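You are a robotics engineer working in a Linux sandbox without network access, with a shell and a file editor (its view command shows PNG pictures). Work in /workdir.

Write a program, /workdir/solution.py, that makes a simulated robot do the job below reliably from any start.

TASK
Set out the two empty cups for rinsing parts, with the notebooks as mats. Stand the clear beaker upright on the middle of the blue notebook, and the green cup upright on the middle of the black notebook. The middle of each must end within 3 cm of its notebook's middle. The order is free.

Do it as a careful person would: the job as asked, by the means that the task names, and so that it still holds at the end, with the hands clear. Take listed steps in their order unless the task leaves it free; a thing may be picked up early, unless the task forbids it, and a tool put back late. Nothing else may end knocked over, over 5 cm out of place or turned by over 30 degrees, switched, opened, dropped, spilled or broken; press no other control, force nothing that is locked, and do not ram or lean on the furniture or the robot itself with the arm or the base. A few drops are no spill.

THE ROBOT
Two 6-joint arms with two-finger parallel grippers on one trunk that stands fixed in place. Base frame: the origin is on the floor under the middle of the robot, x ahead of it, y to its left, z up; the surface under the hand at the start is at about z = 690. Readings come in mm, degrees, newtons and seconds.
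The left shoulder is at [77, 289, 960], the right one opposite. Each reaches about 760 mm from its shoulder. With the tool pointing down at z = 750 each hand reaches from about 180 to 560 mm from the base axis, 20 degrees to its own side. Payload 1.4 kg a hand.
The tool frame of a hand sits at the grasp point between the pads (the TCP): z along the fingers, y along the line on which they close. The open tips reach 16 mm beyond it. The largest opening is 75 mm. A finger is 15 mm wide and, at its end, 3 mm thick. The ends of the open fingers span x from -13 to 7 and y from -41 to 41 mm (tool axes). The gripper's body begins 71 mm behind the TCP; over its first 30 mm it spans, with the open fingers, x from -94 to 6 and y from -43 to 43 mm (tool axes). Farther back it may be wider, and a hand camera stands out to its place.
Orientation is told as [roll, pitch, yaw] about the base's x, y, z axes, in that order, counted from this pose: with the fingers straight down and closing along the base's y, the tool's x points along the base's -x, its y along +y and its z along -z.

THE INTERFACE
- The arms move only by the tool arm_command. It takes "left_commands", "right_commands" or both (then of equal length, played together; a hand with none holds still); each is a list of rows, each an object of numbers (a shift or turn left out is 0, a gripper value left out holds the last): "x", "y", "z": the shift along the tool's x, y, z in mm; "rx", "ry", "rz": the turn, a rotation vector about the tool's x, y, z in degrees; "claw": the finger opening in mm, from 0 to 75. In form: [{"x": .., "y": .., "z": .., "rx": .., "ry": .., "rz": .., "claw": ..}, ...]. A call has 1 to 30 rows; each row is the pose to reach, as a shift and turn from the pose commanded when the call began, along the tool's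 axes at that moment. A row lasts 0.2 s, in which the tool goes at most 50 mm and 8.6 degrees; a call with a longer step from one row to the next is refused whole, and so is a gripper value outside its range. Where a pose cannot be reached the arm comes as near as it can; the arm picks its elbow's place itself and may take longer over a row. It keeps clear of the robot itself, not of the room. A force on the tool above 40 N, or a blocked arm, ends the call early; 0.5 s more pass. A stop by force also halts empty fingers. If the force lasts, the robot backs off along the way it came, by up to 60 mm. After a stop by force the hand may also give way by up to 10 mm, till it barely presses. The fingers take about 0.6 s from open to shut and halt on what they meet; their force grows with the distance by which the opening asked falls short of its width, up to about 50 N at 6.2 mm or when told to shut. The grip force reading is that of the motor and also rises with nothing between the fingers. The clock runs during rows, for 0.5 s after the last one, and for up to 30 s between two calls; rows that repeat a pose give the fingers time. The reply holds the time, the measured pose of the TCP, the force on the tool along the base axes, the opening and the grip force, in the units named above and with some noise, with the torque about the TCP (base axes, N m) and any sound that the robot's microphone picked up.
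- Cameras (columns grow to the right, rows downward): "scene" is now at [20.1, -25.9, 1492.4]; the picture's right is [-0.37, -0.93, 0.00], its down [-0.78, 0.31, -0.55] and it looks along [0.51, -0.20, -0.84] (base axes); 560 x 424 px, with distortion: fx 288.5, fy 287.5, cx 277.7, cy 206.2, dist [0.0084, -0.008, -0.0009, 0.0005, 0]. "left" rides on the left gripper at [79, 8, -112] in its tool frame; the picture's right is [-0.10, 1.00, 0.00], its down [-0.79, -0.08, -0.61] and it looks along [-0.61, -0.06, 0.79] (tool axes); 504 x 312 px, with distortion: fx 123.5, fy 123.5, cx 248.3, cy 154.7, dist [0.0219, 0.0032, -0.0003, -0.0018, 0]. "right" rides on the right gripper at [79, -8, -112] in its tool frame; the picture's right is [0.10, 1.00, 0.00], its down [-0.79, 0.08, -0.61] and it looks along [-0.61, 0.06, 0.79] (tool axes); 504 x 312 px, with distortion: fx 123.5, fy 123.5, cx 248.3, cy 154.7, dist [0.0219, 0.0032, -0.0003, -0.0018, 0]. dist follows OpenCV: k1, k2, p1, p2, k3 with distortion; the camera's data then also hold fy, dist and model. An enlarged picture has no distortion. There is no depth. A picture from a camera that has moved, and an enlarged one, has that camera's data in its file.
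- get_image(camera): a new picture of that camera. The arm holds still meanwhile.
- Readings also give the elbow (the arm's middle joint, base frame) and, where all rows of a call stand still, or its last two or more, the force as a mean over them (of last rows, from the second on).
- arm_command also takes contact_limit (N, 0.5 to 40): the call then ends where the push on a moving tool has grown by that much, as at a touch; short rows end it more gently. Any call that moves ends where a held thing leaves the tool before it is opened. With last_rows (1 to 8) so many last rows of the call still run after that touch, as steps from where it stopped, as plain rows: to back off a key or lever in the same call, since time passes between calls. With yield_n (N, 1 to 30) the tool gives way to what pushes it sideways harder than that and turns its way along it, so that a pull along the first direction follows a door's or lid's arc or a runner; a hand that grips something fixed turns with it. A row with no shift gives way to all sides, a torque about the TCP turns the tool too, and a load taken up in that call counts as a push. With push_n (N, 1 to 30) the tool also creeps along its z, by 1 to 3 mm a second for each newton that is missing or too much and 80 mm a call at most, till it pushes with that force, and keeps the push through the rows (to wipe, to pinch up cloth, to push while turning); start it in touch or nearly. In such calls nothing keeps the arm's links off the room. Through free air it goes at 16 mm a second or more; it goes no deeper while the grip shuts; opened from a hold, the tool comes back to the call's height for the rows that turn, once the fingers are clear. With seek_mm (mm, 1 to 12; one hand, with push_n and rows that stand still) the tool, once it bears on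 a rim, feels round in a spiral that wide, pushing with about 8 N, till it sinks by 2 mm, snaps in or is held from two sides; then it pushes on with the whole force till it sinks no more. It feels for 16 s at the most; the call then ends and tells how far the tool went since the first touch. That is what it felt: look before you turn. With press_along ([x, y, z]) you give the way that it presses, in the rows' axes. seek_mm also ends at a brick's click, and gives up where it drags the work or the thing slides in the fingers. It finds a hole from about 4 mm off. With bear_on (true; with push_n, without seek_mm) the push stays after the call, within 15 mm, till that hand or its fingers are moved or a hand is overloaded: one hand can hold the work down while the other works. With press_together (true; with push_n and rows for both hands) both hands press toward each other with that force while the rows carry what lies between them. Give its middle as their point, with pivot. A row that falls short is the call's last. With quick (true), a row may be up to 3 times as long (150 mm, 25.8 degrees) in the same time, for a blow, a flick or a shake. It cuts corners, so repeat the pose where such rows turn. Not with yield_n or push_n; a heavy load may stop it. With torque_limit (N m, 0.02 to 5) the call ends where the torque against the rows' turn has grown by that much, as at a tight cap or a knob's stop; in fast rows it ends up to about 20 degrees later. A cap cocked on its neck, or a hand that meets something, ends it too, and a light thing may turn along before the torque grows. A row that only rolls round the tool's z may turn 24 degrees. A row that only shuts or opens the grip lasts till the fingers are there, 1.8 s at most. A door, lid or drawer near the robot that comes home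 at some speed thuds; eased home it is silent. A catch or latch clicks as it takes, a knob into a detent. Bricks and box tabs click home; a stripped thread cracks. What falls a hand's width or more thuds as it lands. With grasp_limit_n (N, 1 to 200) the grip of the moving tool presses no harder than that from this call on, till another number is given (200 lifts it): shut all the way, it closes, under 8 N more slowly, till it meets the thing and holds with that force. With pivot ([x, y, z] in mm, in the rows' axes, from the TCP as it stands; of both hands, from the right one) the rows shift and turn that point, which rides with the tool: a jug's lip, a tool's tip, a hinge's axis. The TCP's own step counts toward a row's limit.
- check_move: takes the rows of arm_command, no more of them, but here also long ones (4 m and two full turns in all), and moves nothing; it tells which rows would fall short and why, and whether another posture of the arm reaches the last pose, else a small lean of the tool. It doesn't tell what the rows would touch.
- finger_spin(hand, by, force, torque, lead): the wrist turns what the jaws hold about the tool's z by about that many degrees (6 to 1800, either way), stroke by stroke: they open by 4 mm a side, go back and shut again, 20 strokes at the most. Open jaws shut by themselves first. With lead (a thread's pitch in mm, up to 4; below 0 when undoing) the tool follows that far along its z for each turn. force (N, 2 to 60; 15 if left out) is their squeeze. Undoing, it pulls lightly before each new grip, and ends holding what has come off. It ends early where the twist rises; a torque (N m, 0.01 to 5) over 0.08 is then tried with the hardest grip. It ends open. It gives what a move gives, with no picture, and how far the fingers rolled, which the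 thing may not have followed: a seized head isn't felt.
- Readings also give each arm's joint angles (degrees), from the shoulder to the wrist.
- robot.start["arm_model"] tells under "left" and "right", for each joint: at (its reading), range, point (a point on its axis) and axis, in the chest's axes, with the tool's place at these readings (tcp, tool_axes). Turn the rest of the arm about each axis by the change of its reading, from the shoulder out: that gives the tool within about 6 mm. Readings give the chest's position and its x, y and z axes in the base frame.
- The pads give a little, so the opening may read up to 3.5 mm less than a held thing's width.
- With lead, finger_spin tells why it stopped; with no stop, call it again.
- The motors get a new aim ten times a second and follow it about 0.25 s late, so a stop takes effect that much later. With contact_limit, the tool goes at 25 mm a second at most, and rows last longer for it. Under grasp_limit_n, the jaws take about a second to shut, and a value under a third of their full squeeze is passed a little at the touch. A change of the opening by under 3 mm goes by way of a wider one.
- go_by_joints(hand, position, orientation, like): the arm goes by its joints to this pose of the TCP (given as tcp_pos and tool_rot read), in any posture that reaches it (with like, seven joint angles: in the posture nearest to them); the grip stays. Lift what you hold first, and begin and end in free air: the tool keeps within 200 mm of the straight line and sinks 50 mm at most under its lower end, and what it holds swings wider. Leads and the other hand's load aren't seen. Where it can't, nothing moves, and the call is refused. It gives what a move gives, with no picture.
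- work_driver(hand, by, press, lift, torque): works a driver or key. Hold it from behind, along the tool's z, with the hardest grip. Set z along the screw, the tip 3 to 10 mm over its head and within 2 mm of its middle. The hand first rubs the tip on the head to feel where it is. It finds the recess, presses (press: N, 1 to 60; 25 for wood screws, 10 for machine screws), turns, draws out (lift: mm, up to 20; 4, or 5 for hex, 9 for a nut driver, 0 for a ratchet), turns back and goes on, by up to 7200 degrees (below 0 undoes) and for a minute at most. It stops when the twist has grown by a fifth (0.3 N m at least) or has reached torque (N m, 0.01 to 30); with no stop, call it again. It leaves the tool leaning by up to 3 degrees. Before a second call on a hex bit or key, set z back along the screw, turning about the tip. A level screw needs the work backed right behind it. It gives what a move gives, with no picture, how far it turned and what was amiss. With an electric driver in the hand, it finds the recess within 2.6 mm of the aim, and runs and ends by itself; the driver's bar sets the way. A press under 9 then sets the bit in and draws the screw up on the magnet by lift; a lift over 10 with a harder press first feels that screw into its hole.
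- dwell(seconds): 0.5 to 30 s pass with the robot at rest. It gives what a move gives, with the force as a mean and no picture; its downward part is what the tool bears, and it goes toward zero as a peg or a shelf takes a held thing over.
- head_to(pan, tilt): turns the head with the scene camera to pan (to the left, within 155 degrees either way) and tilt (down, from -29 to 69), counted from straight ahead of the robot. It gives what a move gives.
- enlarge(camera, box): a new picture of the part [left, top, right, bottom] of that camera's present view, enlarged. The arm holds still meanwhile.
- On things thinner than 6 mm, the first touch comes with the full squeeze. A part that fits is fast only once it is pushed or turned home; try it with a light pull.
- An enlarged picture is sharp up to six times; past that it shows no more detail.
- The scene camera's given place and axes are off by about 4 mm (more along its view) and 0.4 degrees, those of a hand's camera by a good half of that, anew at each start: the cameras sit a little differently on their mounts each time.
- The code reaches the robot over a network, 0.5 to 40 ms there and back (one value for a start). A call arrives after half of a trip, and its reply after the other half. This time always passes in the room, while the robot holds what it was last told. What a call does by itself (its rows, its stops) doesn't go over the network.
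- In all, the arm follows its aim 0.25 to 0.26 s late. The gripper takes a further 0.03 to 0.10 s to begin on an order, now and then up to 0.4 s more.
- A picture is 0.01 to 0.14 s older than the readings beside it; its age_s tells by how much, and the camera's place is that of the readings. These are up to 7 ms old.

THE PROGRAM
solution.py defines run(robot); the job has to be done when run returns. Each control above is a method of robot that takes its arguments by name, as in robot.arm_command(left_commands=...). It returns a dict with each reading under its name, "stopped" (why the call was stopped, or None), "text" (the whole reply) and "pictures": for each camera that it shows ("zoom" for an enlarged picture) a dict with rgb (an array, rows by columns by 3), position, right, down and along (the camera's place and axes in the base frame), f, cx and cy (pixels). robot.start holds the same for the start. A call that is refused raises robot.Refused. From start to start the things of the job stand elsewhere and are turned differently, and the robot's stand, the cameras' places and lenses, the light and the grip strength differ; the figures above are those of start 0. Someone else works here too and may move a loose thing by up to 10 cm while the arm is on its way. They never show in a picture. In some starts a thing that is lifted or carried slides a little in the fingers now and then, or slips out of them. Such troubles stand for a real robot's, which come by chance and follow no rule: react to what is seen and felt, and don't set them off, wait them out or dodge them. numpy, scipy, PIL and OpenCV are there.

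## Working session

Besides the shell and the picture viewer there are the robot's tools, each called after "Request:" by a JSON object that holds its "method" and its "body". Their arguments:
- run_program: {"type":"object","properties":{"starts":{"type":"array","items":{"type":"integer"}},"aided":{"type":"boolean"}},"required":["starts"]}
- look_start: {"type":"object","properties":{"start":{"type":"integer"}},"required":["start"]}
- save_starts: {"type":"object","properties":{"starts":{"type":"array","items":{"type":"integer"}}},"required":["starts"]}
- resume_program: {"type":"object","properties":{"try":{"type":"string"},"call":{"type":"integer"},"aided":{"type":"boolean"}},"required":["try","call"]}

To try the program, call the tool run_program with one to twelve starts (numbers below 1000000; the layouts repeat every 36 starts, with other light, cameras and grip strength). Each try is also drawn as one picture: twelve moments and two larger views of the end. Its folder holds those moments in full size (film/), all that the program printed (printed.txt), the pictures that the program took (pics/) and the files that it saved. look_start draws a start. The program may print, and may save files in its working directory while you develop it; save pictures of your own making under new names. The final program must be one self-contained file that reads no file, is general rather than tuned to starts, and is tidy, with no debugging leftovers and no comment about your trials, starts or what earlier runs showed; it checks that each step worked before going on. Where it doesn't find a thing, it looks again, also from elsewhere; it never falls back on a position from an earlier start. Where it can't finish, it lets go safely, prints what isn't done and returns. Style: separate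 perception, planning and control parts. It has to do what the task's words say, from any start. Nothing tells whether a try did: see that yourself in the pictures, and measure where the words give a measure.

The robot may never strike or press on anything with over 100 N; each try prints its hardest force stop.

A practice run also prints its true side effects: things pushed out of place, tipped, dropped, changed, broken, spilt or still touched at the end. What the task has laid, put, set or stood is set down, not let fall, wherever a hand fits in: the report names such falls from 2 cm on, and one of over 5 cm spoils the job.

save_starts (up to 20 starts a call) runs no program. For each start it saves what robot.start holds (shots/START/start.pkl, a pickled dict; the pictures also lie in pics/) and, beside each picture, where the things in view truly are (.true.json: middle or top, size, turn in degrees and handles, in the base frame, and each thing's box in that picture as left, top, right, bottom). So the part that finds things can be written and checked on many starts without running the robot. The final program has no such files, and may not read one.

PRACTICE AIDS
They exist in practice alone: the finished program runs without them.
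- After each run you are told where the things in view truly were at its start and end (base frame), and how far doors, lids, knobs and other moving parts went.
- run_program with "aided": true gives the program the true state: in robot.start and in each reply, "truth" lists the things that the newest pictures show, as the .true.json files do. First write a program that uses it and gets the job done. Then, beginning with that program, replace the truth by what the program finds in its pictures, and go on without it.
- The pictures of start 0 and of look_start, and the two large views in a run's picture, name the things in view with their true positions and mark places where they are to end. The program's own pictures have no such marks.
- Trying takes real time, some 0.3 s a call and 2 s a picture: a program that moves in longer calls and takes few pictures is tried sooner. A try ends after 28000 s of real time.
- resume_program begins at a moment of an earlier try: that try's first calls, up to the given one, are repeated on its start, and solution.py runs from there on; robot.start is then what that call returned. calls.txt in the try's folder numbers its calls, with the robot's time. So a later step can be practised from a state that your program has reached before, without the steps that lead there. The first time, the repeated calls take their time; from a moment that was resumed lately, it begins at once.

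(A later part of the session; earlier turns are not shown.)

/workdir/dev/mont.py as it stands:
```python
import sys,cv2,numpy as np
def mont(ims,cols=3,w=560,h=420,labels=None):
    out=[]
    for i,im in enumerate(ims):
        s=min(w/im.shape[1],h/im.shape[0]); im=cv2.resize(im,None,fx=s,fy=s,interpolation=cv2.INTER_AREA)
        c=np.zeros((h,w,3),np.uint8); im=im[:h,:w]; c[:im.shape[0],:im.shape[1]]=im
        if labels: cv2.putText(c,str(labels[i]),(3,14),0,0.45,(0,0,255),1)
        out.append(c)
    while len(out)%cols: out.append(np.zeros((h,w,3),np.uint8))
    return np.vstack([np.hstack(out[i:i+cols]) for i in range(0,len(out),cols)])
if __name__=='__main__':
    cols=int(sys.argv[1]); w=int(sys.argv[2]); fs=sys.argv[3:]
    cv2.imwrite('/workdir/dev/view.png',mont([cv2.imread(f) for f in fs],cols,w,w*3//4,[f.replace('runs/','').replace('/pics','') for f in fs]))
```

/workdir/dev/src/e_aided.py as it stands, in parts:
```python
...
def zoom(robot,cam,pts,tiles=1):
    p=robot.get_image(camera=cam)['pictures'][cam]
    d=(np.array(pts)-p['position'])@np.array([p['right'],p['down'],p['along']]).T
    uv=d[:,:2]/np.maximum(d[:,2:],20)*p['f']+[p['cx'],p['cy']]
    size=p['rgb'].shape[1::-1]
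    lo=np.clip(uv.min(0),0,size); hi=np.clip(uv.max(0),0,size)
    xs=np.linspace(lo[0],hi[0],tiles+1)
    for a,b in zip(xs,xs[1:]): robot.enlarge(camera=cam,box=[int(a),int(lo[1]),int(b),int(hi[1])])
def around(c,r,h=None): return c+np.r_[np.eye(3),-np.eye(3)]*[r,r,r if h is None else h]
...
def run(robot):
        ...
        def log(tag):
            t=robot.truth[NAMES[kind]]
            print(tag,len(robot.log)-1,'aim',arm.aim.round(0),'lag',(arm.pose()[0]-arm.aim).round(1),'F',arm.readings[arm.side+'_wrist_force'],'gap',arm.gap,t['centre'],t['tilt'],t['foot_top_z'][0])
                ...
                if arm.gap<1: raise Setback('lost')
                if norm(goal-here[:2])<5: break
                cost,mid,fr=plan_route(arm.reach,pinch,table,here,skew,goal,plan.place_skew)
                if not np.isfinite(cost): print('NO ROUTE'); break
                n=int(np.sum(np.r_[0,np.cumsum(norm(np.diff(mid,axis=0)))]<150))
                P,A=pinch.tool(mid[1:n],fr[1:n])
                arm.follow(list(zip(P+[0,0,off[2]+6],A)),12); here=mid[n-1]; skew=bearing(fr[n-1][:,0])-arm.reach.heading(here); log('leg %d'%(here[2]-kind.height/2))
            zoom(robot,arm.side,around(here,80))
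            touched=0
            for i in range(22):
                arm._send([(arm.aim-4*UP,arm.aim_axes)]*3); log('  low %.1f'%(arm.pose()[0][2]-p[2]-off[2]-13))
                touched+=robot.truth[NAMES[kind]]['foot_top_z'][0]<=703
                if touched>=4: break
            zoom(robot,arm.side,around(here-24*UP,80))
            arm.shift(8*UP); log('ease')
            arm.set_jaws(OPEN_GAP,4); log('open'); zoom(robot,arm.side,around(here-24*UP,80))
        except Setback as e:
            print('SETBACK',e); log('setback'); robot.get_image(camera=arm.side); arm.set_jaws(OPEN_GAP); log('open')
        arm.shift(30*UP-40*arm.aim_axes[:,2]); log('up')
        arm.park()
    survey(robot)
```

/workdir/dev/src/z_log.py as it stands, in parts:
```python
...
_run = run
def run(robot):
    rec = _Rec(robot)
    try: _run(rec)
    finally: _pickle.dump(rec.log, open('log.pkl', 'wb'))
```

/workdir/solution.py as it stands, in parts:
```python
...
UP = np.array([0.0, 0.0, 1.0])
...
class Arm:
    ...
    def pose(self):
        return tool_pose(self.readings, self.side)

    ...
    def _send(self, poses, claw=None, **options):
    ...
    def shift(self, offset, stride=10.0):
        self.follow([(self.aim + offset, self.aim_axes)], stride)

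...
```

Request:
{"method": "run_program", "body": {"starts": [0,30], "aided": true}}

```text
start 0: the program ran to its end; ended at 87 s after 108 calls; force stops 0; side effects: none; picture: runs/005_start0/film.png
truly, at the start (base frame, mm): lab beaker middle [470.0, -136.0, 737.0], turned 103.0 degrees; log book middle [639.0, -292.0, 696.0], turned 177.0 degrees; scrap cup middle [323.0, 57.0, 728.0], turned 20.0 degrees; notebook middle [607.0, 14.0, 696.0], turned 82.0 degrees; rinse bottle cap middle [400.0, -506.0, 819.0], turned -90.0 degrees; rinse bottle middle [400.0, -506.0, 758.0], turned -90.0 degrees
truly, at the end (base frame, mm): lab beaker middle [641.0, -293.0, 750.0], turned 87.0 degrees; log book middle [639.0, -292.0, 696.0], turned 177.0 degrees; scrap cup middle [607.0, 16.0, 741.0], turned 53.0 degrees; notebook middle [607.0, 14.0, 696.0], turned 82.0 degrees; rinse bottle cap middle [400.0, -506.0, 819.0], turned -90.0 degrees; rinse bottle middle [400.0, -506.0, 758.0], turned -90.0 degrees; teaching panel stop button middle [457.0, 670.0, 772.0], slid to 0.0 (shut 0.0, open 5.0); teaching panel middle [397.0, 772.0, 730.0], turned -86.0 degrees
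truly, parts that move: teaching panel stop button slides from 0 (shut) to 5 (open) mm: 0 at the start, 0 to 0 on the way, 0 at the end; spare teaching panel stop button slides from 0 (shut) to 5 (open) mm: 0 at the start, 0 to 0 on the way, 0 at the end
] F [-6.2, 1.0, 0.6] gap 50.0 [642.0, -291.0, 750.0] 0 703.0
up 51 aim [ 612. -265.  835.] lag [ 1.5  1.7 -7. ] F [6.1, -0.1, -0.1] gap 50.0 [641.0, -293.0, 750.0] 0 703.0
left 42 1 green cup
hover 60 aim [348.  81. 818.] lag [ 2.5 -0.9  4. ] F [0.3, 0.2, 2.2] gap 50.0 [323.0, 57.0, 728.0] 0 690.0
down 65 aim [345.  82. 749.] lag [ 1.7 -1.   2.9] F [-0.4, -0.5, 2.6] gap 50.0 [323.0, 57.0, 728.0] 0 690.0
shut 68 aim [345.  82. 749.] lag [ 1.1 -1.7  3.6] F [-0.2, 0.6, 1.9] gap 6.6 [324.0, 63.0, 728.0] 0 690.0
lift 69 aim [345.  82. 787.] lag [-4.7  1.3 -6.1] F [3.4, -0.5, -5.6] gap 6.6 [318.0, 67.0, 755.0] 2 716.0
leg 727 74 aim [480.  67. 795.] lag [-2.4 -1.   1.1] F [-3.7, 1.5, 0.7] gap 6.6 [462.0, 39.0, 771.0] 0 733.0
leg 727 77 aim [613.  48. 795.] lag [-1.6 -3.   2.2] F [-9.7, 4.2, 1.1] gap 6.6 [605.0, 13.0, 772.0] 1 734.0
  low 29.4 82 aim [613.  48. 791.] lag [-1.6 -2.3  3.9] F [-4.8, 2.2, 1.4] gap 6.6 [604.0, 14.0, 769.0] 0 731.0
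  low 25.4 83 aim [613.  48. 787.] lag [-1.9 -2.   3.9] F [-3.0, 1.1, 1.3] gap 6.6 [604.0, 14.0, 765.0] 0 727.0
  low 21.7 84 aim [613.  48. 783.] lag [-1.3 -2.2  4.2] F [2.7, -1.5, -0.4] gap 6.6 [604.0, 14.0, 761.0] 0 724.0
  low 18.5 85 aim [613.  48. 779.] lag [-0.5 -2.5  5. ] F [0.2, -0.3, 0.8] gap 6.6 [605.0, 14.0, 759.0] 0 720.0
  low 14.9 86 aim [613.  48. 775.] lag [-0.7 -2.9  5.4] F [-1.5, 1.2, 1.0] gap 6.6 [605.0, 14.0, 755.0] 0 717.0
  low 10.3 87 aim [613.  48. 771.] lag [-1.  -2.7  4.8] F [-0.6, -0.3, -0.2] gap 6.6 [605.0, 14.0, 750.0] 0 712.0
  low 7.1 88 aim [613.  48. 767.] lag [-0.6 -2.9  5.6] F [-1.2, 0.2, 1.5] gap 6.6 [606.0, 14.0, 747.0] 0 709.0
  low 3.0 89 aim [613.  48. 763.] lag [-1.2 -2.6  5.5] F [-1.0, 0.2, 0.9] gap 6.6 [605.0, 14.0, 743.0] 0 705.0
  low 0.8 90 aim [613.  48. 759.] lag [-0.1 -2.9  7.3] F [-1.7, 0.5, 2.7] gap 6.6 [606.0, 14.0, 741.0] 1 703.0
  low 0.7 91 aim [613.  48. 755.] lag [ 0.8 -3.6 11.2] F [-3.7, 1.1, 3.1] gap 6.6 [607.0, 13.0, 741.0] 1 703.0
  low 1.1 92 aim [613.  48. 751.] lag [ 3.6 -5.1 15.6] F [-1.1, 0.2, 2.9] gap 6.6 [611.0, 12.0, 742.0] 2 702.0
  low 0.7 93 aim [613.  48. 747.] lag [ 4.6 -5.1 19.2] F [-4.1, 1.7, 4.7] gap 6.6 [612.0, 11.0, 742.0] 2 702.0
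ease 96 aim [613.  48. 755.] lag [ 4.4 -5.5 11.9] F [-1.1, 0.6, 2.0] gap 6.6 [612.0, 11.0, 742.0] 2 702.0
open 97 aim [613.  48. 755.] lag [ 3.  -4.1  9.2] F [-0.5, -0.7, 1.9] gap 49.7 [613.0, 11.0, 741.0] 0 703.0
up 100 aim [587.  55. 814.] lag [ 2.   0.3 -7.4] F [5.2, -2.3, -1.9] gap 49.7 [607.0, 16.0, 741.0] 0 703.0

start 30: the program ran to its end; ended at 87 s after 103 calls; force stops 0; side effects: none; picture: runs/005_start30/film.png
truly, at the start (base frame, mm): lab beaker middle [410.0, -176.0, 737.0], turned 138.0 degrees; log book middle [777.0, -338.0, 696.0], turned 173.0 degrees; scrap cup middle [419.0, 38.0, 728.0], turned -78.0 degrees; notebook middle [680.0, -20.0, 696.0], turned 178.0 degrees; rinse bottle cap middle [500.0, -526.0, 819.0], turned -90.0 degrees; rinse bottle middle [500.0, -526.0, 758.0], turned -90.0 degrees
truly, at the end (base frame, mm): lab beaker middle [817.0, -313.0, 750.0], turned 173.0 degrees; log book middle [777.0, -338.0, 696.0], turned 173.0 degrees; scrap cup middle [671.0, -24.0, 741.0], turned -103.0 degrees; notebook middle [680.0, -20.0, 696.0], turned 178.0 degrees; rinse bottle cap middle [500.0, -526.0, 819.0], turned -90.0 degrees; rinse bottle middle [500.0, -526.0, 758.0], turned -90.0 degrees; teaching panel stop button middle [556.0, 620.0, 772.0], slid to 0.0 (shut 0.0, open 5.0); teaching panel middle [497.0, 722.0, 730.0], turned -86.0 degrees
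truly, parts that move: teaching panel stop button slides from 0 (shut) to 5 (open) mm: 0 at the start, 0 to 0 on the way, 0 at the end; spare teaching panel stop button slides from 0 (shut) to 5 (open) mm: 0 at the start, 0 to 0 on the way, 0 at the end
0.2, -2.0] gap 4.7 [800.0, -333.0, 760.0] 24 695.0
open 44 aim [ 778. -306.  811.] lag [-1.7  3.4 -6.4] F [-4.2, 1.3, 0.8] gap 49.7 [808.0, -315.0, 755.0] 9 700.0
up 47 aim [ 741. -310.  858.] lag [ -2.6   0.4 -13.5] F [8.2, 0.1, -2.0] gap 49.7 [817.0, -313.0, 750.0] 0 703.0
right 54 -1 green cup
hover 56 aim [445.  15. 822.] lag [1.  1.7 6.9] F [-0.5, 0.1, 2.2] gap 49.7 [419.0, 38.0, 728.0] 0 690.0
down 61 aim [444.  13. 750.] lag [-1.1  1.3  3.9] F [-1.6, 0.3, 1.8] gap 49.7 [419.0, 38.0, 728.0] 0 690.0
shut 64 aim [444.  13. 750.] lag [-0.2  1.8  4.6] F [-2.6, -2.1, 1.9] gap 9.5 [418.0, 31.0, 728.0] 1 690.0
lift 65 aim [444.  13. 788.] lag [-2.4 -0.1 -8.9] F [1.0, 1.2, -2.9] gap 9.5 [415.0, 29.0, 752.0] 2 713.0
leg 727 70 aim [576. -25. 797.] lag [-2.9  0.4  2.5] F [-5.6, -2.0, 1.3] gap 9.5 [555.0, 2.0, 773.0] 0 734.0
leg 727 73 aim [686. -55. 797.] lag [-1.5  2.6  2.4] F [-7.3, -3.7, 1.6] gap 9.5 [675.0, -22.0, 772.0] 1 734.0
  low 28.4 78 aim [686. -55. 793.] lag [-0.5  1.7  2.9] F [-6.8, -2.4, 0.9] gap 9.5 [676.0, -22.0, 768.0] 1 730.0
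  low 26.5 79 aim [686. -55. 789.] lag [-0.5  1.8  5. ] F [-4.4, -1.8, 0.6] gap 9.5 [676.0, -23.0, 766.0] 1 728.0
  low 19.5 80 aim [686. -55. 785.] lag [-1.7  1.   2. ] F [4.1, 2.7, -0.9] gap 9.5 [675.0, -23.0, 759.0] 1 720.0
  low 16.6 81 aim [686. -55. 781.] lag [-1.7  0.9  3.1] F [-3.0, -0.7, 1.6] gap 9.5 [675.0, -23.0, 756.0] 1 718.0
  low 15.8 82 aim [686. -55. 777.] lag [-0.6  1.7  6.3] F [-2.0, 0.3, 1.6] gap 9.5 [676.0, -23.0, 756.0] 1 717.0
  low 7.0 83 aim [686. -55. 773.] lag [-2.3  0.8  1.5] F [-3.2, -2.1, 1.0] gap 9.5 [674.0, -24.0, 747.0] 1 708.0
  low 2.3 84 aim [686. -55. 769.] lag [-2.4  1.   0.8] F [-7.0, -4.3, 2.4] gap 9.5 [674.0, -24.0, 742.0] 1 704.0
  low 1.3 85 aim [686. -55. 765.] lag [-1.6  1.4  3.8] F [-6.8, -3.6, 1.4] gap 9.5 [675.0, -23.0, 741.0] 1 703.0
  low 1.0 86 aim [686. -55. 761.] lag [0.3 1.8 7.5] F [-4.6, -2.4, 2.8] gap 9.5 [677.0, -23.0, 741.0] 1 703.0
  low 0.9 87 aim [686. -55. 757.] lag [ 1.5  2.4 11.4] F [-5.5, -1.2, 4.0] gap 9.5 [679.0, -22.0, 741.0] 1 703.0
  low 1.1 88 aim [686. -55. 753.] lag [ 2.9  3.4 15.6] F [-6.1, -2.8, 4.8] gap 9.5 [681.0, -21.0, 741.0] 1 702.0
ease 91 aim [686. -55. 761.] lag [3.6 3.  8.4] F [8.5, 4.3, -0.6] gap 9.5 [681.0, -21.0, 741.0] 1 702.0
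open 92 aim [686. -55. 761.] lag [3.5 3.5 8.7] F [2.5, 1.2, 0.9] gap 50.6 [681.0, -21.0, 741.0] 0 703.0
up 95 aim [654. -60. 814.] lag [-2.5 -2.2 -9.8] F [5.6, 2.1, -3.9] gap 50.6 [671.0, -24.0, 741.0] 0 703.0
```

```bash
cd /workdir; ls -la runs/005_start30; head -22 runs/005_start30/printed.txt; echo;  head -22 runs/005_start0/printed.txt; cat > dev/lg.py <<'E'
import pickle,cv2,numpy as np,sys
sys.path.insert(0,'/workdir/dev')
from mont import mont
def load(d): return pickle.load(open(f'{d}/log.pkl','rb'))
def pic(e):
    p=dict(list(e['reply']['pictures'].values())[0]); p['rgb']=cv2.imdecode(p['rgb'],1); return p
if __name__=='__main__':
    L=load(sys.argv[1]); a,b=int(sys.argv[2]),int(sys.argv[3]); cams=sys.argv[4].split(',')
    idx=[i for i in range(a,min(b+1,len(L))) if L[i]['call']==(sys.argv[5] if len(sys.argv)>5 else 'enlarge') and L[i]['kw']['camera'] in cams]
    cv2.imwrite('/workdir/dev/view.png',mont([pic(L[i])['rgb'][:,:,::-1] for i in idx],4,400,280,idx))
E
python3 dev/lg.py runs/005_start30 0 95 right
```

```text
total 20516
drwxr-xr-x 4 agent agent     4096 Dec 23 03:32 .
drwxr-xr-x 6 agent agent     4096 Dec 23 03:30 ..
-rw-r--r-- 1 agent agent     2055 Jan  1  1970 calls.txt
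drwxr-xr-x 2 agent agent     4096 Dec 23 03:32 film
-rw-r--r-- 1 agent agent  1199409 Jan  1  1970 film.png
-rw-r--r-- 1 agent agent 19755069 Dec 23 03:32 log.pkl
drwxr-xr-x 2 agent agent     4096 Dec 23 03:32 pics
-rw-r--r-- 1 agent agent     3972 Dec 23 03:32 printed.txt
-rw-r--r-- 1 agent agent    23384 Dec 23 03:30 solution.py
right 66 1 clear beaker
hover 11 aim [ 404. -144.  845.] lag [ 0.3 -1.2  1.6] F [1.6, 0.0, 2.9] gap 50.0 [410.0, -176.0, 737.0] 0 690.0
down 16 aim [ 403. -143.  778.] lag [-0.8 -2.7  0.8] F [-0.7, 0.2, 3.2] gap 50.0 [410.0, -176.0, 737.0] 0 690.0
shut 19 aim [ 403. -143.  778.] lag [ 0.2 -1.8  1.4] F [-0.1, 0.3, 3.6] gap 12.8 [412.0, -178.0, 738.0] 2 690.0
lift 20 aim [ 403. -143.  816.] lag [-3.6 -2.9 -7.9] F [1.5, -0.4, -7.7] gap 12.8 [407.0, -180.0, 766.0] 1 718.0
leg 714 25 aim [ 530. -198.  810.] lag [-5.2  0.1 -4.6] F [-4.5, 0.0, -0.2] gap 6.1 [548.0, -228.0, 765.0] 19 704.0
leg 727 28 aim [ 665. -256.  823.] lag [-4.9  0.2 -3.7] F [-4.5, 0.9, 0.6] gap 5.0 [683.0, -286.0, 778.0] 22 714.0
leg 727 31 aim [ 778. -306.  823.] lag [-4.   2.8 -4.7] F [-10.6, 2.0, 1.1] gap 4.7 [798.0, -332.0, 775.0] 24 711.0
  low 21.4 36 aim [ 778. -306.  819.] lag [-3.7  2.5 -5.1] F [-4.7, 0.0, 1.0] gap 4.7 [799.0, -332.0, 770.0] 24 706.0
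  low 16.3 37 aim [ 778. -306.  815.] lag [-4.2  2.4 -6.2] F [-7.4, 0.9, 0.8] gap 4.7 [798.0, -332.0, 765.0] 24 701.0
  low 16.9 38 aim [ 778. -306.  811.] lag [-3.3  2.2 -1.6] F [-1.2, 0.9, 1.8] gap 4.7 [799.0, -332.0, 766.0] 24 702.0
  low 10.9 39 aim [ 778. -306.  807.] lag [-4.1  2.6 -3.6] F [-6.3, 0.8, 1.2] gap 4.7 [798.0, -332.0, 760.0] 24 696.0
  low 10.5 40 aim [ 778. -306.  803.] lag [-3.   2.4  0. ] F [-1.8, 0.1, 1.2] gap 4.7 [800.0, -333.0, 760.0] 24 695.0
ease 43 aim [ 778. -306.  811.] lag [-2.9  2.6 -7. ] F [4.3, -0.2, -2.0] gap 4.7 [800.0, -333.0, 760.0] 24 695.0
open 44 aim [ 778. -306.  811.] lag [-1.7  3.4 -6.4] F [-4.2, 1.3, 0.8] gap 49.7 [808.0, -315.0, 755.0] 9 700.0
up 47 aim [ 741. -310.  858.] lag [ -2.6   0.4 -13.5] F [8.2, 0.1, -2.0] gap 49.7 [817.0, -313.0, 750.0] 0 703.0
right 54 -1 green cup
hover 56 aim [445.  15. 822.] lag [1.  1.7 6.9] F [-0.5, 0.1, 2.2] gap 49.7 [419.0, 38.0, 728.0] 0 690.0
down 61 aim [444.  13. 750.] lag [-1.1  1.3  3.9] F [-1.6, 0.3, 1.8] gap 49.7 [419.0, 38.0, 728.0] 0 690.0
shut 64 aim [444.  13. 750.] lag [-0.2  1.8  4.6] F [-2.6, -2.1, 1.9] gap 9.5 [418.0, 31.0, 728.0] 1 690.0
lift 65 aim [444.  13. 788.] lag [-2.4 -0.1 -8.9] F [1.0, 1.2, -2.9] gap 9.5 [415.0, 29.0, 752.0] 2 713.0
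leg 727 70 aim [576. -25. 797.] lag [-2.9  0.4  2.5] F [-5.6, -2.0, 1.3] gap 9.5 [555.0, 2.0, 773.0] 0 734.0

right 35 1 clear beaker
hover 11 aim [ 459. -106.  835.] lag [0.9 2.2 6.6] F [0.7, 0.3, 1.6] gap 50.0 [470.0, -136.0, 737.0] 0 690.0
down 16 aim [ 458. -108.  763.] lag [2.1 3.2 6. ] F [0.5, 0.5, 3.0] gap 50.0 [470.0, -136.0, 737.0] 0 690.0
shut 19 aim [ 458. -108.  763.] lag [1.9 3.  5.3] F [-1.2, -0.7, 1.6] gap 7.0 [471.0, -139.0, 738.0] 2 689.0
lift 20 aim [ 458. -108.  801.] lag [ -7.1  -2.3 -11.7] F [3.5, 2.8, -4.1] gap 7.0 [460.0, -145.0, 759.0] 2 709.0
leg 727 25 aim [ 569. -202.  812.] lag [-5.3  0.8 -0.8] F [-9.6, -1.3, -0.1] gap 7.0 [569.0, -234.0, 781.0] 1 733.0
leg 727 28 aim [ 634. -260.  812.] lag [-3.3  2.  -1.4] F [-0.3, 0.2, -0.1] gap 7.0 [634.0, -290.0, 780.0] 1 731.0
  low 24.4 33 aim [ 634. -260.  808.] lag [-4.6  2.  -2.1] F [-5.2, -1.5, 0.4] gap 7.0 [633.0, -290.0, 775.0] 1 727.0
  low 23.2 34 aim [ 634. -260.  804.] lag [-3.6  2.2  0.7] F [-2.0, -0.4, 0.5] gap 7.0 [634.0, -290.0, 774.0] 1 726.0
  low 22.2 35 aim [ 634. -260.  800.] lag [-2.2  2.   3.7] F [-1.5, -0.3, 0.3] gap 7.0 [635.0, -291.0, 773.0] 1 725.0
  low 18.7 36 aim [ 634. -260.  796.] lag [-2.1  2.   4.2] F [0.1, -0.1, 0.2] gap 7.0 [636.0, -291.0, 770.0] 1 721.0
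  low 13.8 37 aim [ 634. -260.  792.] lag [-1.5  2.   3.3] F [0.3, 0.0, 0.6] gap 7.0 [636.0, -291.0, 765.0] 1 717.0
  low 9.2 38 aim [ 634. -260.  788.] lag [-1.4  1.9  2.7] F [0.5, 0.2, 1.2] gap 7.0 [636.0, -291.0, 760.0] 1 712.0
  low 6.4 39 aim [ 634. -260.  784.] lag [-1.   2.   3.9] F [1.3, 0.6, 2.0] gap 7.0 [637.0, -291.0, 757.0] 1 709.0
  low 2.4 40 aim [ 634. -260.  780.] lag [-0.9  1.9  3.9] F [0.2, -1.0, -0.2] gap 7.0 [637.0, -291.0, 753.0] 1 705.0
  low 0.1 41 aim [ 634. -260.  776.] lag [0.3 1.9 5.6] F [0.9, 0.8, 1.7] gap 7.0 [638.0, -291.0, 751.0] 1 703.0
  low -0.2 42 aim [ 634. -260.  772.] lag [1.2 1.8 9.3] F [-0.3, 0.0, 2.6] gap 7.0 [639.0, -291.0, 751.0] 1 702.0
  low -0.5 43 aim [ 634. -260.  768.] lag [ 2.6  1.8 13. ] F [-0.5, -0.4, 3.7] gap 7.0 [641.0, -291.0, 751.0] 2 702.0
  low -0.7 44 aim [ 634. -260.  764.] lag [ 2.8  2.7 16.8] F [-5.2, -0.7, 5.9] gap 7.0 [641.0, -291.0, 751.0] 2 702.0
ease 47 aim [ 634. -260.  772.] lag [3.1 2.1 9.5] F [0.7, 0.7, 2.6] gap 7.0 [641.0, -291.0, 751.0] 2 702.0
open 48 aim [ 634. -260.  772.] lag [1.1 1.6 5.5] F [-6.2, 1.0, 0.6] gap 50.0 [642.0, -291.0, 750.0] 0 703.0
up 51 aim [ 612. -265.  835.] lag [ 1.5  1.7 -7. ] F [6.1, -0.1, -0.1] gap 50.0 [641.0, -293.0, 750.0] 0 703.0
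```

View /workdir/dev/view.png

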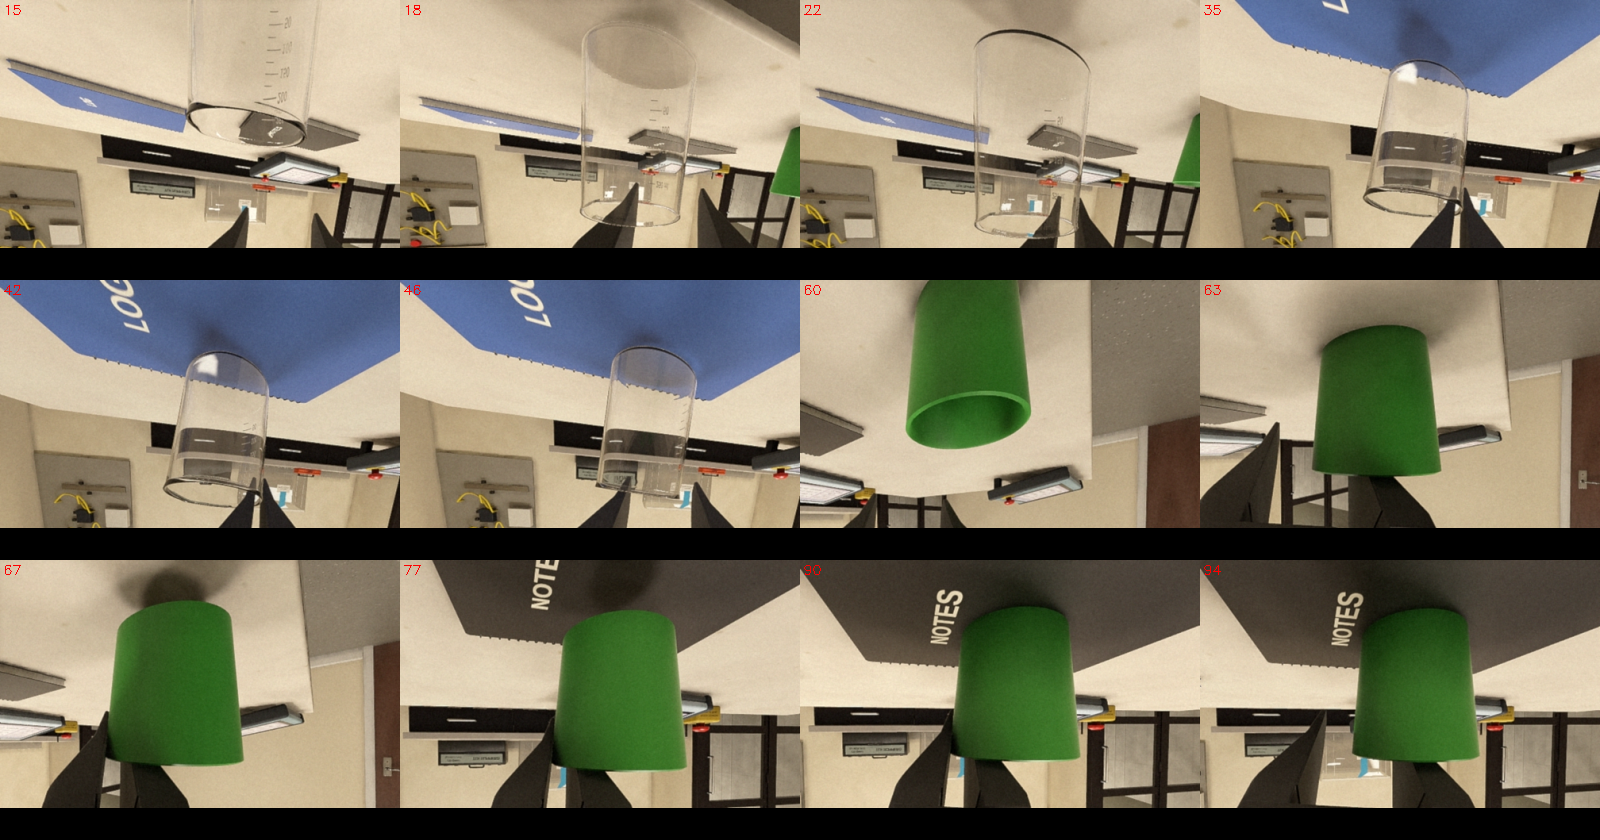

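```bash
cd /workdir; python3 - <<'E'
s=open('dev/src/e_aided.py').read()
a=s.index("            touched=0"); b=s.index("            zoom(robot,arm.side,around(here-24*UP,80))\n            arm.shift")
s=s[:a]+'''            zs=[arm.pose()[0][2]]
            for i in range(22):
                arm._send([(arm.aim-4*UP,arm.aim_axes)]); zs.append(arm.pose()[0][2]); log('  low %.1f'%(arm.pose()[0][2]-p[2]-off[2]-13))
                if i>1 and zs[-3]-zs[-1]<2 and zs[-1]-arm.aim[2]>10: break
'''+s[b:]
s=s.replace("arm.shift(30*UP-40*arm.aim_axes[:,2])","arm.shift(60*UP)")
open('dev/src/e_aided.py','w').write(s)
s=open('dev/src/z_log.py').read()
s=s.replace("""    try: _run(rec)
    finally: _pickle""","""    out = _sys.stdout; _sys.stdout = open('out.txt', 'w')
    try: _run(rec)
    finally: _sys.stdout.close(); _sys.stdout = out; _pickle""")
open('dev/src/z_log.py','w').write(s)
E
cat dev/src/{a_head,c_plan,d_arm,e_aided,z_log}.py > solution.py
```

```text
(no output)
```

Request:
{"method": "run_program", "body": {"starts": [1,2,3,4,5,6,7,12,13,23,29,35], "aided": true}}

```text
start 1: the program ran to its end; ended at 63 s after 83 calls; force stops 0; side effects: none; picture: runs/006_start1/film.png
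truly, at the start (base frame, mm): lab beaker middle [400.0, -139.0, 737.0], turned -137.0 degrees; log book middle [718.0, -320.0, 696.0], turned 83.0 degrees; scrap cup middle [408.0, 7.0, 728.0], turned 9.0 degrees; notebook middle [579.0, 4.0, 696.0], turned -20.0 degrees; rinse bottle cap middle [500.0, -542.0, 819.0], turned -90.0 degrees; rinse bottle middle [500.0, -542.0, 758.0], turned -90.0 degrees
truly, at the end (base frame, mm): lab beaker middle [471.0, -204.0, 737.0], turned 178.0 degrees; log book middle [718.0, -320.0, 696.0], turned 83.0 degrees; scrap cup middle [584.0, 11.0, 741.0], turned 1.0 degrees; notebook middle [579.0, 4.0, 696.0], turned -20.0 degrees; rinse bottle cap middle [500.0, -542.0, 819.0], turned -90.0 degrees; rinse bottle middle [500.0, -542.0, 758.0], turned -90.0 degrees; teaching panel stop button middle [557.0, 670.0, 772.0], slid to 0.0 (shut 0.0, open 5.0); teaching panel middle [497.0, 772.0, 730.0], turned -86.0 degrees
truly, parts that move: teaching panel stop button slides from 0 (shut) to 5 (open) mm: 0 at the start, 0 to 0 on the way, 0 at the end

start 2: the program ran to its end; ended at 73 s after 105 calls; force stops 0; side effects: none; picture: runs/006_start2/film.png
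truly, at the start (base frame, mm): lab beaker middle [396.0, -302.0, 737.0], turned -135.0 degrees; log book middle [631.0, -346.0, 696.0], turned -70.0 degrees; scrap cup middle [359.0, 130.0, 728.0], turned -169.0 degrees; notebook middle [542.0, 68.0, 696.0], turned 7.0 degrees; rinse bottle cap middle [450.0, -468.0, 819.0], turned -90.0 degrees; rinse bottle middle [450.0, -468.0, 758.0], turned -90.0 degrees
truly, at the end (base frame, mm): lab beaker middle [637.0, -341.0, 750.0], turned -139.0 degrees; log book middle [631.0, -346.0, 696.0], turned -70.0 degrees; scrap cup middle [545.0, 62.0, 741.0], turned -150.0 degrees; notebook middle [542.0, 68.0, 696.0], turned 7.0 degrees; rinse bottle cap middle [450.0, -468.0, 819.0], turned -90.0 degrees; rinse bottle middle [450.0, -468.0, 758.0], turned -90.0 degrees; teaching panel stop button middle [507.0, 620.0, 772.0], slid to 0.0 (shut 0.0, open 5.0); teaching panel middle [447.0, 722.0, 730.0], turned -86.0 degrees
truly, parts that move: teaching panel stop button slides from 0 (shut) to 5 (open) mm: 0 at the start, 0 to 0 on the way, 0 at the end; spare teaching panel stop button slides from 0 (shut) to 5 (open) mm: 0 at the start, 0 to 0 on the way, 0 at the end

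start 3: the program ran to its end; ended at 75 s after 103 calls; force stops 0; side effects: none; picture: runs/006_start3/film.png
truly, at the start (base frame, mm): lab beaker middle [421.0, -154.0, 737.0], turned 105.0 degrees; log book middle [628.0, -235.0, 696.0], turned 98.0 degrees; scrap cup middle [439.0, -27.0, 728.0], turned 41.0 degrees; notebook middle [655.0, 168.0, 696.0], turned 44.0 degrees; rinse bottle cap middle [500.0, -469.0, 819.0], turned -90.0 degrees; rinse bottle middle [500.0, -469.0, 758.0], turned -90.0 degrees
truly, at the end (base frame, mm): lab beaker middle [635.0, -230.0, 750.0], turned 65.0 degrees; log book middle [628.0, -235.0, 696.0], turned 98.0 degrees; scrap cup middle [660.0, 167.0, 741.0], turned 77.0 degrees; notebook middle [655.0, 168.0, 696.0], turned 44.0 degrees; rinse bottle cap middle [500.0, -469.0, 819.0], turned -90.0 degrees; rinse bottle middle [500.0, -469.0, 758.0], turned -90.0 degrees; teaching panel stop button middle [557.0, 670.0, 772.0], slid to 0.0 (shut 0.0, open 5.0); teaching panel middle [497.0, 772.0, 730.0], turned -86.0 degrees
truly, parts that move: teaching panel stop button slides from 0 (shut) to 5 (open) mm: 0 at the start, 0 to 0 on the way, 0 at the end; spare teaching panel stop button slides from 0 (shut) to 5 (open) mm: 0 at the start, 0 to 0 on the way, 0 at the end

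start 4: the program ran to its end; ended at 77 s after 107 calls; force stops 0; side effects: none; picture: runs/006_start4/film.png
truly, at the start (base frame, mm): lab beaker middle [337.0, -207.0, 737.0], turned 175.0 degrees; log book middle [647.0, -350.0, 696.0], turned -11.0 degrees; scrap cup middle [390.0, -89.0, 728.0], turned -110.0 degrees; notebook middle [659.0, -32.0, 696.0], turned -141.0 degrees; rinse bottle cap middle [450.0, -514.0, 819.0], turned -90.0 degrees; rinse bottle middle [450.0, -514.0, 758.0], turned -90.0 degrees
truly, at the end (base frame, mm): lab beaker middle [651.0, -347.0, 750.0], turned 154.0 degrees; log book middle [647.0, -350.0, 696.0], turned -11.0 degrees; scrap cup middle [657.0, -33.0, 741.0], turned -111.0 degrees; notebook middle [659.0, -32.0, 696.0], turned -141.0 degrees; rinse bottle cap middle [450.0, -514.0, 819.0], turned -90.0 degrees; rinse bottle middle [450.0, -514.0, 758.0], turned -90.0 degrees; teaching panel stop button middle [506.0, 670.0, 772.0], slid to 0.0 (shut 0.0, open 5.0); teaching panel middle [447.0, 772.0, 730.0], turned -86.0 degrees
truly, parts that move: teaching panel stop button slides from 0 (shut) to 5 (open) mm: 0 at the start, 0 to 0 on the way, 0 at the end; spare teaching panel stop button slides from 0 (shut) to 5 (open) mm: 0 at the start, 0 to 0 on the way, 0 at the end

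start 5: the program ran to its end; ended at 80 s after 112 calls; force stops 0; side effects: none; picture: runs/006_start5/film.png
truly, at the start (base frame, mm): lab beaker middle [360.0, -265.0, 737.0], turned 58.0 degrees; log book middle [664.0, -179.0, 696.0], turned -118.0 degrees; scrap cup middle [348.0, -69.0, 728.0], turned 5.0 degrees; notebook middle [594.0, 200.0, 696.0], turned -21.0 degrees; rinse bottle cap middle [400.0, -437.0, 819.0], turned -90.0 degrees; rinse bottle middle [400.0, -437.0, 758.0], turned -90.0 degrees
truly, at the end (base frame, mm): lab beaker middle [670.0, -174.0, 750.0], turned 73.0 degrees; log book middle [664.0, -179.0, 696.0], turned -118.0 degrees; scrap cup middle [599.0, 192.0, 741.0], turned 60.0 degrees; notebook middle [594.0, 200.0, 696.0], turned -21.0 degrees; rinse bottle cap middle [400.0, -437.0, 819.0], turned -90.0 degrees; rinse bottle middle [400.0, -437.0, 758.0], turned -90.0 degrees; teaching panel stop button middle [457.0, 720.0, 772.0], slid to 0.0 (shut 0.0, open 5.0); teaching panel middle [397.0, 822.0, 730.0], turned -86.0 degrees
truly, parts that move: teaching panel stop button slides from 0 (shut) to 5 (open) mm: 0 at the start, 0 to 0 on the way, 0 at the end; spare teaching panel stop button slides from 0 (shut) to 5 (open) mm: 0 at the start, 0 to 0 on the way, 0 at the end

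start 6: the program ran to its end; ended at 75 s after 106 calls; force stops 0; side effects: none; picture: runs/006_start6/film.png
truly, at the start (base frame, mm): lab beaker middle [438.0, -98.0, 737.0], turned 102.0 degrees; log book middle [619.0, -133.0, 696.0], turned 91.0 degrees; scrap cup middle [353.0, 169.0, 728.0], turned 109.0 degrees; notebook middle [619.0, 93.0, 696.0], turned -19.0 degrees; rinse bottle cap middle [385.0, -370.0, 819.0], turned -90.0 degrees; rinse bottle middle [385.0, -370.0, 758.0], turned -90.0 degrees
truly, at the end (base frame, mm): lab beaker middle [618.0, -140.0, 750.0], turned 94.0 degrees; log book middle [619.0, -133.0, 696.0], turned 91.0 degrees; scrap cup middle [626.0, 94.0, 741.0], turned 131.0 degrees; notebook middle [619.0, 93.0, 696.0], turned -19.0 degrees; rinse bottle cap middle [385.0, -370.0, 819.0], turned -90.0 degrees; rinse bottle middle [385.0, -370.0, 758.0], turned -90.0 degrees; teaching panel stop button middle [506.0, 670.0, 772.0], slid to 0.0 (shut 0.0, open 5.0); teaching panel middle [447.0, 772.0, 730.0], turned -86.0 degrees
truly, parts that move: teaching panel stop button slides from 0 (shut) to 5 (open) mm: 0 at the start, 0 to 0 on the way, 0 at the end; spare teaching panel stop button slides from 0 (shut) to 5 (open) mm: 0 at the start, 0 to 0 on the way, 0 at the end

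start 7: the program ran to its end; ended at 80 s after 108 calls; force stops 0; side effects: none; picture: runs/006_start7/film.png
truly, at the start (base frame, mm): lab beaker middle [330.0, -51.0, 737.0], turned -45.0 degrees; log book middle [654.0, -110.0, 696.0], turned -110.0 degrees; scrap cup middle [335.0, 164.0, 728.0], turned 117.0 degrees; notebook middle [579.0, 142.0, 696.0], turned -21.0 degrees; rinse bottle cap middle [400.0, -380.0, 819.0], turned -90.0 degrees; rinse bottle middle [400.0, -380.0, 758.0], turned -90.0 degrees
truly, at the end (base frame, mm): lab beaker middle [654.0, -110.0, 750.0], turned -70.0 degrees; log book middle [654.0, -110.0, 696.0], turned -110.0 degrees; scrap cup middle [585.0, 137.0, 741.0], turned 115.0 degrees; notebook middle [579.0, 142.0, 696.0], turned -21.0 degrees; rinse bottle cap middle [400.0, -380.0, 819.0], turned -90.0 degrees; rinse bottle middle [400.0, -380.0, 758.0], turned -90.0 degrees; teaching panel stop button middle [457.0, 720.0, 772.0], slid to 0.0 (shut 0.0, open 5.0); teaching panel middle [397.0, 822.0, 730.0], turned -86.0 degrees
truly, parts that move: teaching panel stop button slides from 0 (shut) to 5 (open) mm: 0 at the start, 0 to 0 on the way, 0 at the end; spare teaching panel stop button slides from 0 (shut) to 5 (open) mm: 0 at the start, 0 to 0 on the way, 0 at the end

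start 12: the program ran to its end; ended at 76 s after 112 calls; force stops 0; side effects: none; picture: runs/006_start12/film.png
truly, at the start (base frame, mm): lab beaker middle [284.0, -142.0, 737.0], turned 5.0 degrees; log book middle [512.0, -337.0, 696.0], turned 84.0 degrees; scrap cup middle [399.0, -129.0, 728.0], turned 98.0 degrees; notebook middle [604.0, -98.0, 696.0], turned -29.0 degrees; rinse bottle cap middle [400.0, -551.0, 819.0], turned -90.0 degrees; rinse bottle middle [400.0, -551.0, 758.0], turned -90.0 degrees
truly, at the end (base frame, mm): lab beaker middle [519.0, -336.0, 750.0], turned -44.0 degrees; log book middle [512.0, -337.0, 696.0], turned 84.0 degrees; scrap cup middle [606.0, -95.0, 741.0], turned 86.0 degrees; notebook middle [604.0, -98.0, 696.0], turned -29.0 degrees; rinse bottle cap middle [400.0, -551.0, 819.0], turned -90.0 degrees; rinse bottle middle [400.0, -551.0, 758.0], turned -90.0 degrees; teaching panel stop button middle [456.0, 670.0, 772.0], slid to 0.0 (shut 0.0, open 5.0); teaching panel middle [397.0, 772.0, 730.0], turned -86.0 degrees
truly, parts that move: teaching panel stop button slides from 0 (shut) to 5 (open) mm: 0 at the start, 0 to 0 on the way, 0 at the end; spare teaching panel stop button slides from 0 (shut) to 5 (open) mm: 0 at the start, 0 to 0 on the way, 0 at the end

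start 13: the program ran to its end; ended at 76 s after 103 calls; force stops 0; side effects: none; picture: runs/006_start13/film.png
truly, at the start (base frame, mm): lab beaker middle [507.0, -185.0, 737.0], turned -21.0 degrees; log book middle [730.0, -249.0, 696.0], turned -36.0 degrees; scrap cup middle [424.0, 85.0, 728.0], turned 117.0 degrees; notebook middle [670.0, 19.0, 696.0], turned 98.0 degrees; rinse bottle cap middle [450.0, -454.0, 819.0], turned -90.0 degrees; rinse bottle middle [450.0, -454.0, 758.0], turned -90.0 degrees
truly, at the end (base frame, mm): lab beaker middle [735.0, -261.0, 750.0], turned -96.0 degrees; log book middle [730.0, -249.0, 696.0], turned -36.0 degrees; scrap cup middle [673.0, 23.0, 741.0], turned 142.0 degrees; notebook middle [670.0, 19.0, 696.0], turned 98.0 degrees; rinse bottle cap middle [450.0, -454.0, 819.0], turned -90.0 degrees; rinse bottle middle [450.0, -454.0, 758.0], turned -90.0 degrees; teaching panel stop button middle [507.0, 620.0, 772.0], slid to 0.0 (shut 0.0, open 5.0); teaching panel middle [447.0, 722.0, 730.0], turned -86.0 degrees
truly, parts that move: teaching panel stop button slides from 0 (shut) to 5 (open) mm: 0 at the start, 0 to 0 on the way, 0 at the end; spare teaching panel stop button slides from 0 (shut) to 5 (open) mm: 0 at the start, 0 to 0 on the way, 0 at the end

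start 23: the program ran to its end; ended at 79 s after 108 calls; force stops 0; side effects: none; picture: runs/006_start23/film.png
truly, at the start (base frame, mm): lab beaker middle [397.0, 80.0, 737.0], turned -40.0 degrees; log book middle [709.0, 134.0, 696.0], turned 48.0 degrees; scrap cup middle [396.0, 217.0, 728.0], turned 120.0 degrees; notebook middle [720.0, 410.0, 696.0], turned 138.0 degrees; rinse bottle cap middle [500.0, -182.0, 819.0], turned -90.0 degrees; rinse bottle middle [500.0, -182.0, 758.0], turned -90.0 degrees
truly, at the end (base frame, mm): lab beaker middle [720.0, 108.0, 750.0], turned -81.0 degrees; log book middle [709.0, 134.0, 696.0], turned 48.0 degrees; scrap cup middle [723.0, 403.0, 741.0], turned 165.0 degrees; notebook middle [720.0, 410.0, 696.0], turned 138.0 degrees; teaching panel stop button middle [557.0, 720.0, 772.0], slid to 0.0 (shut 0.0, open 5.0); rinse bottle cap middle [500.0, -182.0, 819.0], turned -90.0 degrees
truly, parts that move: teaching panel stop button slides from 0 (shut) to 5 (open) mm: 0 at the start, 0 to 0 on the way, 0 at the end; spare teaching panel stop button slides from 0 (shut) to 5 (open) mm: 0 at the start, 0 to 0 on the way, 0 at the end; robot stop box button slides from 0 (shut) to 5 (open) mm: 0 at the start, 0 to 0 on the way, 0 at the end

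start 29: the program ran to its end; ended at 70 s after 104 calls; force stops 0; side effects: none; picture: runs/006_start29/film.png
truly, at the start (base frame, mm): lab beaker middle [421.0, 0.0, 737.0], turned 5.0 degrees; log book middle [626.0, 63.0, 696.0], turned 18.0 degrees; scrap cup middle [343.0, 287.0, 728.0], turned 5.0 degrees; notebook middle [550.0, 412.0, 696.0], turned -84.0 degrees; rinse bottle cap middle [450.0, -155.0, 819.0], turned -90.0 degrees; rinse bottle middle [450.0, -155.0, 758.0], turned -90.0 degrees
truly, at the end (base frame, mm): lab beaker middle [629.0, 56.0, 750.0], turned 35.0 degrees; log book middle [626.0, 63.0, 696.0], turned 18.0 degrees; scrap cup middle [560.0, 410.0, 741.0], turned 32.0 degrees; notebook middle [550.0, 412.0, 696.0], turned -84.0 degrees; teaching panel stop button middle [507.0, 720.0, 772.0], slid to 0.0 (shut 0.0, open 5.0); rinse bottle cap middle [450.0, -155.0, 819.0], turned -90.0 degrees; teaching panel middle [447.0, 822.0, 730.0], turned -86.0 degrees
truly, parts that move: teaching panel stop button slides from 0 (shut) to 5 (open) mm: 0 at the start, 0 to 0 on the way, 0 at the end; spare teaching panel stop button slides from 0 (shut) to 5 (open) mm: 0 at the start, 0 to 0 on the way, 0 at the end

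start 35: the program ran to its end; ended at 79 s after 116 calls; force stops 0; side effects: none; picture: runs/006_start35/film.png
truly, at the start (base frame, mm): lab beaker middle [477.0, -209.0, 737.0], turned 12.0 degrees; log book middle [617.0, -359.0, 696.0], turned 89.0 degrees; scrap cup middle [409.0, -52.0, 728.0], turned -77.0 degrees; notebook middle [726.0, -95.0, 696.0], turned -84.0 degrees; rinse bottle cap middle [500.0, -595.0, 819.0], turned -90.0 degrees
truly, at the end (base frame, mm): lab beaker middle [620.0, -359.0, 750.0], turned 6.0 degrees; log book middle [617.0, -359.0, 696.0], turned 89.0 degrees; scrap cup middle [742.0, -99.0, 741.0], turned -124.0 degrees; notebook middle [726.0, -95.0, 696.0], turned -84.0 degrees; rinse bottle cap middle [500.0, -595.0, 819.0], turned -90.0 degrees; rinse bottle middle [500.0, -595.0, 758.0], turned -90.0 degrees; teaching panel stop button middle [557.0, 620.0, 772.0], slid to 0.0 (shut 0.0, open 5.0); teaching panel middle [497.0, 722.0, 730.0], turned -86.0 degrees
truly, parts that move: teaching panel stop button slides from 0 (shut) to 5 (open) mm: 0 at the start, 0 to 0 on the way, 0 at the end; spare teaching panel stop button slides from 0 (shut) to 5 (open) mm: 0 at the start, 0 to 0 on the way, 0 at the end
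```

```bash
cd /workdir; grep -H -E "MOVED|SETB|call|ROUTE" runs/006*/out.txt | cut -c1-330; for d in runs/006*; do echo -n "${d#runs/006_}: "; grep -E "^(left|right|shut|lift|leg|ease|open)" $d/out.txt | sed -E 's/^(..).*gap ([-0-9.]+) \[.*\] ([0-9]+) ([0-9]+).0/\1:\2,\3,\4/' | tr '\n' ' '; echo; done; head -9 runs/006_start1/out.txt
```

```text
runs/006_start1/out.txt:   [call 25 arm_command stopped in row 11 (right hand): the held thing left the tool; the commanded pose is now the measured one ]
runs/006_start1/out.txt:SETBACK stopped in row 11 (right hand): the held thing left the tool; the commanded pose is now the measured one
runs/006_start12/out.txt:MOVED hover
runs/006_start35/out.txt:MOVED hover
runs/006_start35/out.txt:MOVED hover
start1: right 54 -1 clear beaker sh:5.1,0,690 li:5.1,2,716 op:50.1,0,690 left 35 -1 green cup sh:6.0,7,687 li:5.9,8,710 le:5.9,6,728 le:5.9,6,728 ea:5.9,6,701 op:49.8,0,703 
start12: right 25 -1 clear beaker sh:5.6,4,689 li:5.2,4,715 le:5.2,4,713 le:5.2,5,728 le:5.2,5,728 ea:5.2,5,702 op:50.2,0,703 right 35 -1 green cup sh:5.4,3,690 li:5.4,3,717 le:5.4,3,732 le:5.4,3,734 ea:5.4,3,702 op:50.4,0,703 
start13: right 60 -1 clear beaker sh:15.1,2,689 li:8.5,8,699 le:8.2,10,719 le:8.1,10,719 ea:8.1,12,699 op:50.1,2,702 left 54 1 green cup sh:8.2,2,690 li:8.1,1,720 le:7.9,2,733 le:7.9,2,734 ea:7.9,3,702 op:49.9,0,703 
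start2: right 35 1 clear beaker sh:5.6,3,690 li:5.6,2,717 le:5.6,2,731 le:5.6,2,730 ea:5.6,2,703 op:49.7,0,703 left 25 1 green cup sh:4.3,2,690 li:4.3,3,718 le:4.1,3,735 le:4.1,2,732 ea:4.1,2,702 op:50.2,0,703 
start23: left 60 -1 clear beaker sh:14.5,3,689 li:14.5,2,713 le:7.2,16,705 le:7.2,16,716 le:7.2,16,717 ea:7.0,17,698 op:50.2,7,701 left 54 1 green cup sh:8.7,3,689 li:8.4,2,720 le:8.4,3,717 le:8.1,3,730 le:8.1,3,730 ea:8.1,4,701 op:50.2,0,703 
start29: left 42 1 clear beaker sh:6.1,2,689 li:6.1,3,709 le:5.4,3,729 le:5.4,3,729 ea:5.4,5,702 op:50.4,0,703 left 25 1 green cup sh:5.0,4,689 li:4.8,5,719 le:4.3,4,730 le:4.2,4,730 ea:4.2,5,702 op:50.2,0,703 
start3: right 35 1 clear beaker sh:6.0,1,690 li:6.0,3,712 le:5.3,4,726 le:5.3,3,727 ea:5.0,7,701 op:49.9,0,703 left 42 1 green cup sh:6.7,0,690 li:6.7,2,710 le:6.7,1,726 le:6.0,4,732 ea:6.0,5,702 op:49.9,0,703 
start35: right 35 1 clear beaker sh:5.3,2,690 li:5.3,3,715 le:5.3,2,732 le:5.3,1,732 ea:5.3,1,703 op:50.3,0,703 right 60 -1 green cup sh:8.7,5,688 li:7.8,5,714 le:6.4,12,716 le:6.4,12,721 le:6.4,12,722 ea:6.4,13,699 op:50.4,0,703 
start4: right 42 -1 clear beaker sh:7.5,1,690 li:7.5,2,717 le:7.5,2,717 le:7.5,2,730 le:7.5,2,728 ea:7.5,2,703 op:49.8,0,703 right 54 1 green cup sh:7.8,0,690 li:7.8,1,719 le:7.5,1,731 le:7.5,2,731 ea:7.5,2,703 op:50.4,0,703 
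start5: right 42 1 clear beaker sh:7.5,1,690 li:7.5,2,718 le:6.6,3,727 le:6.6,3,727 le:6.6,3,726 ea:6.6,4,702 op:49.5,0,703 left 25 1 green cup sh:5.1,3,689 li:5.1,5,709 le:5.1,4,710 le:5.1,4,736 le:5.1,4,735 ea:5.1,3,702 op:49.8,0,703 
start6: right 35 1 clear beaker sh:7.3,1,690 li:7.3,2,712 le:7.3,1,732 le:7.3,1,732 ea:7.3,1,703 op:50.2,0,703 left 35 1 green cup sh:5.3,3,689 li:5.3,3,720 le:5.3,3,727 le:5.3,3,732 ea:5.1,4,702 op:50.2,0,703 
start7: right 48 -1 clear beaker sh:8.9,3,689 li:8.9,4,715 le:8.9,3,719 le:8.6,3,730 le:8.6,3,730 ea:8.6,3,702 op:49.7,0,703 left 25 -1 green cup sh:4.8,3,689 li:4.8,3,720 le:4.8,3,731 le:4.8,4,733 ea:4.6,4,702 op:49.7,0,703 
right 54 -1 clear beaker
hover 11 aim [ 416. -167.  840.] lag [1.8 0.  3.4] F [0.3, -0.4, 2.7] gap 50.1 [400.0, -139.0, 737.0] 0 690.0
down 16 aim [ 415. -167.  772.] lag [ 1.  -0.7  2.4] F [-0.4, -0.1, 3.4] gap 50.1 [400.0, -139.0, 737.0] 0 690.0
shut 19 aim [ 415. -167.  772.] lag [-0.3 -1.2 -0.1] F [-1.9, -0.7, 0.5] gap 5.1 [399.0, -136.0, 738.0] 0 690.0
lift 20 aim [ 415. -167.  810.] lag [-6.9 -2.8 -9.2] F [-0.4, -0.4, -6.6] gap 5.1 [391.0, -139.0, 765.0] 2 716.0
   [call 25 arm_command stopped in row 11 (right hand): the held thing left the tool; the commanded pose is now the measured one ]
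SETBACK stopped in row 11 (right hand): the held thing left the tool; the commanded pose is now the measured one
setback 25 aim [ 512. -228.  803.] lag [0. 0. 0.] F [1.6, -0.1, -2.0] gap 0.0 [471.0, -204.0, 737.0] 0 690.0
open 27 aim [ 512. -228.  803.] lag [-0.6 -0.3 -0.6] F [1.0, 0.2, -1.3] gap 50.1 [471.0, -204.0, 737.0] 0 690.0
```

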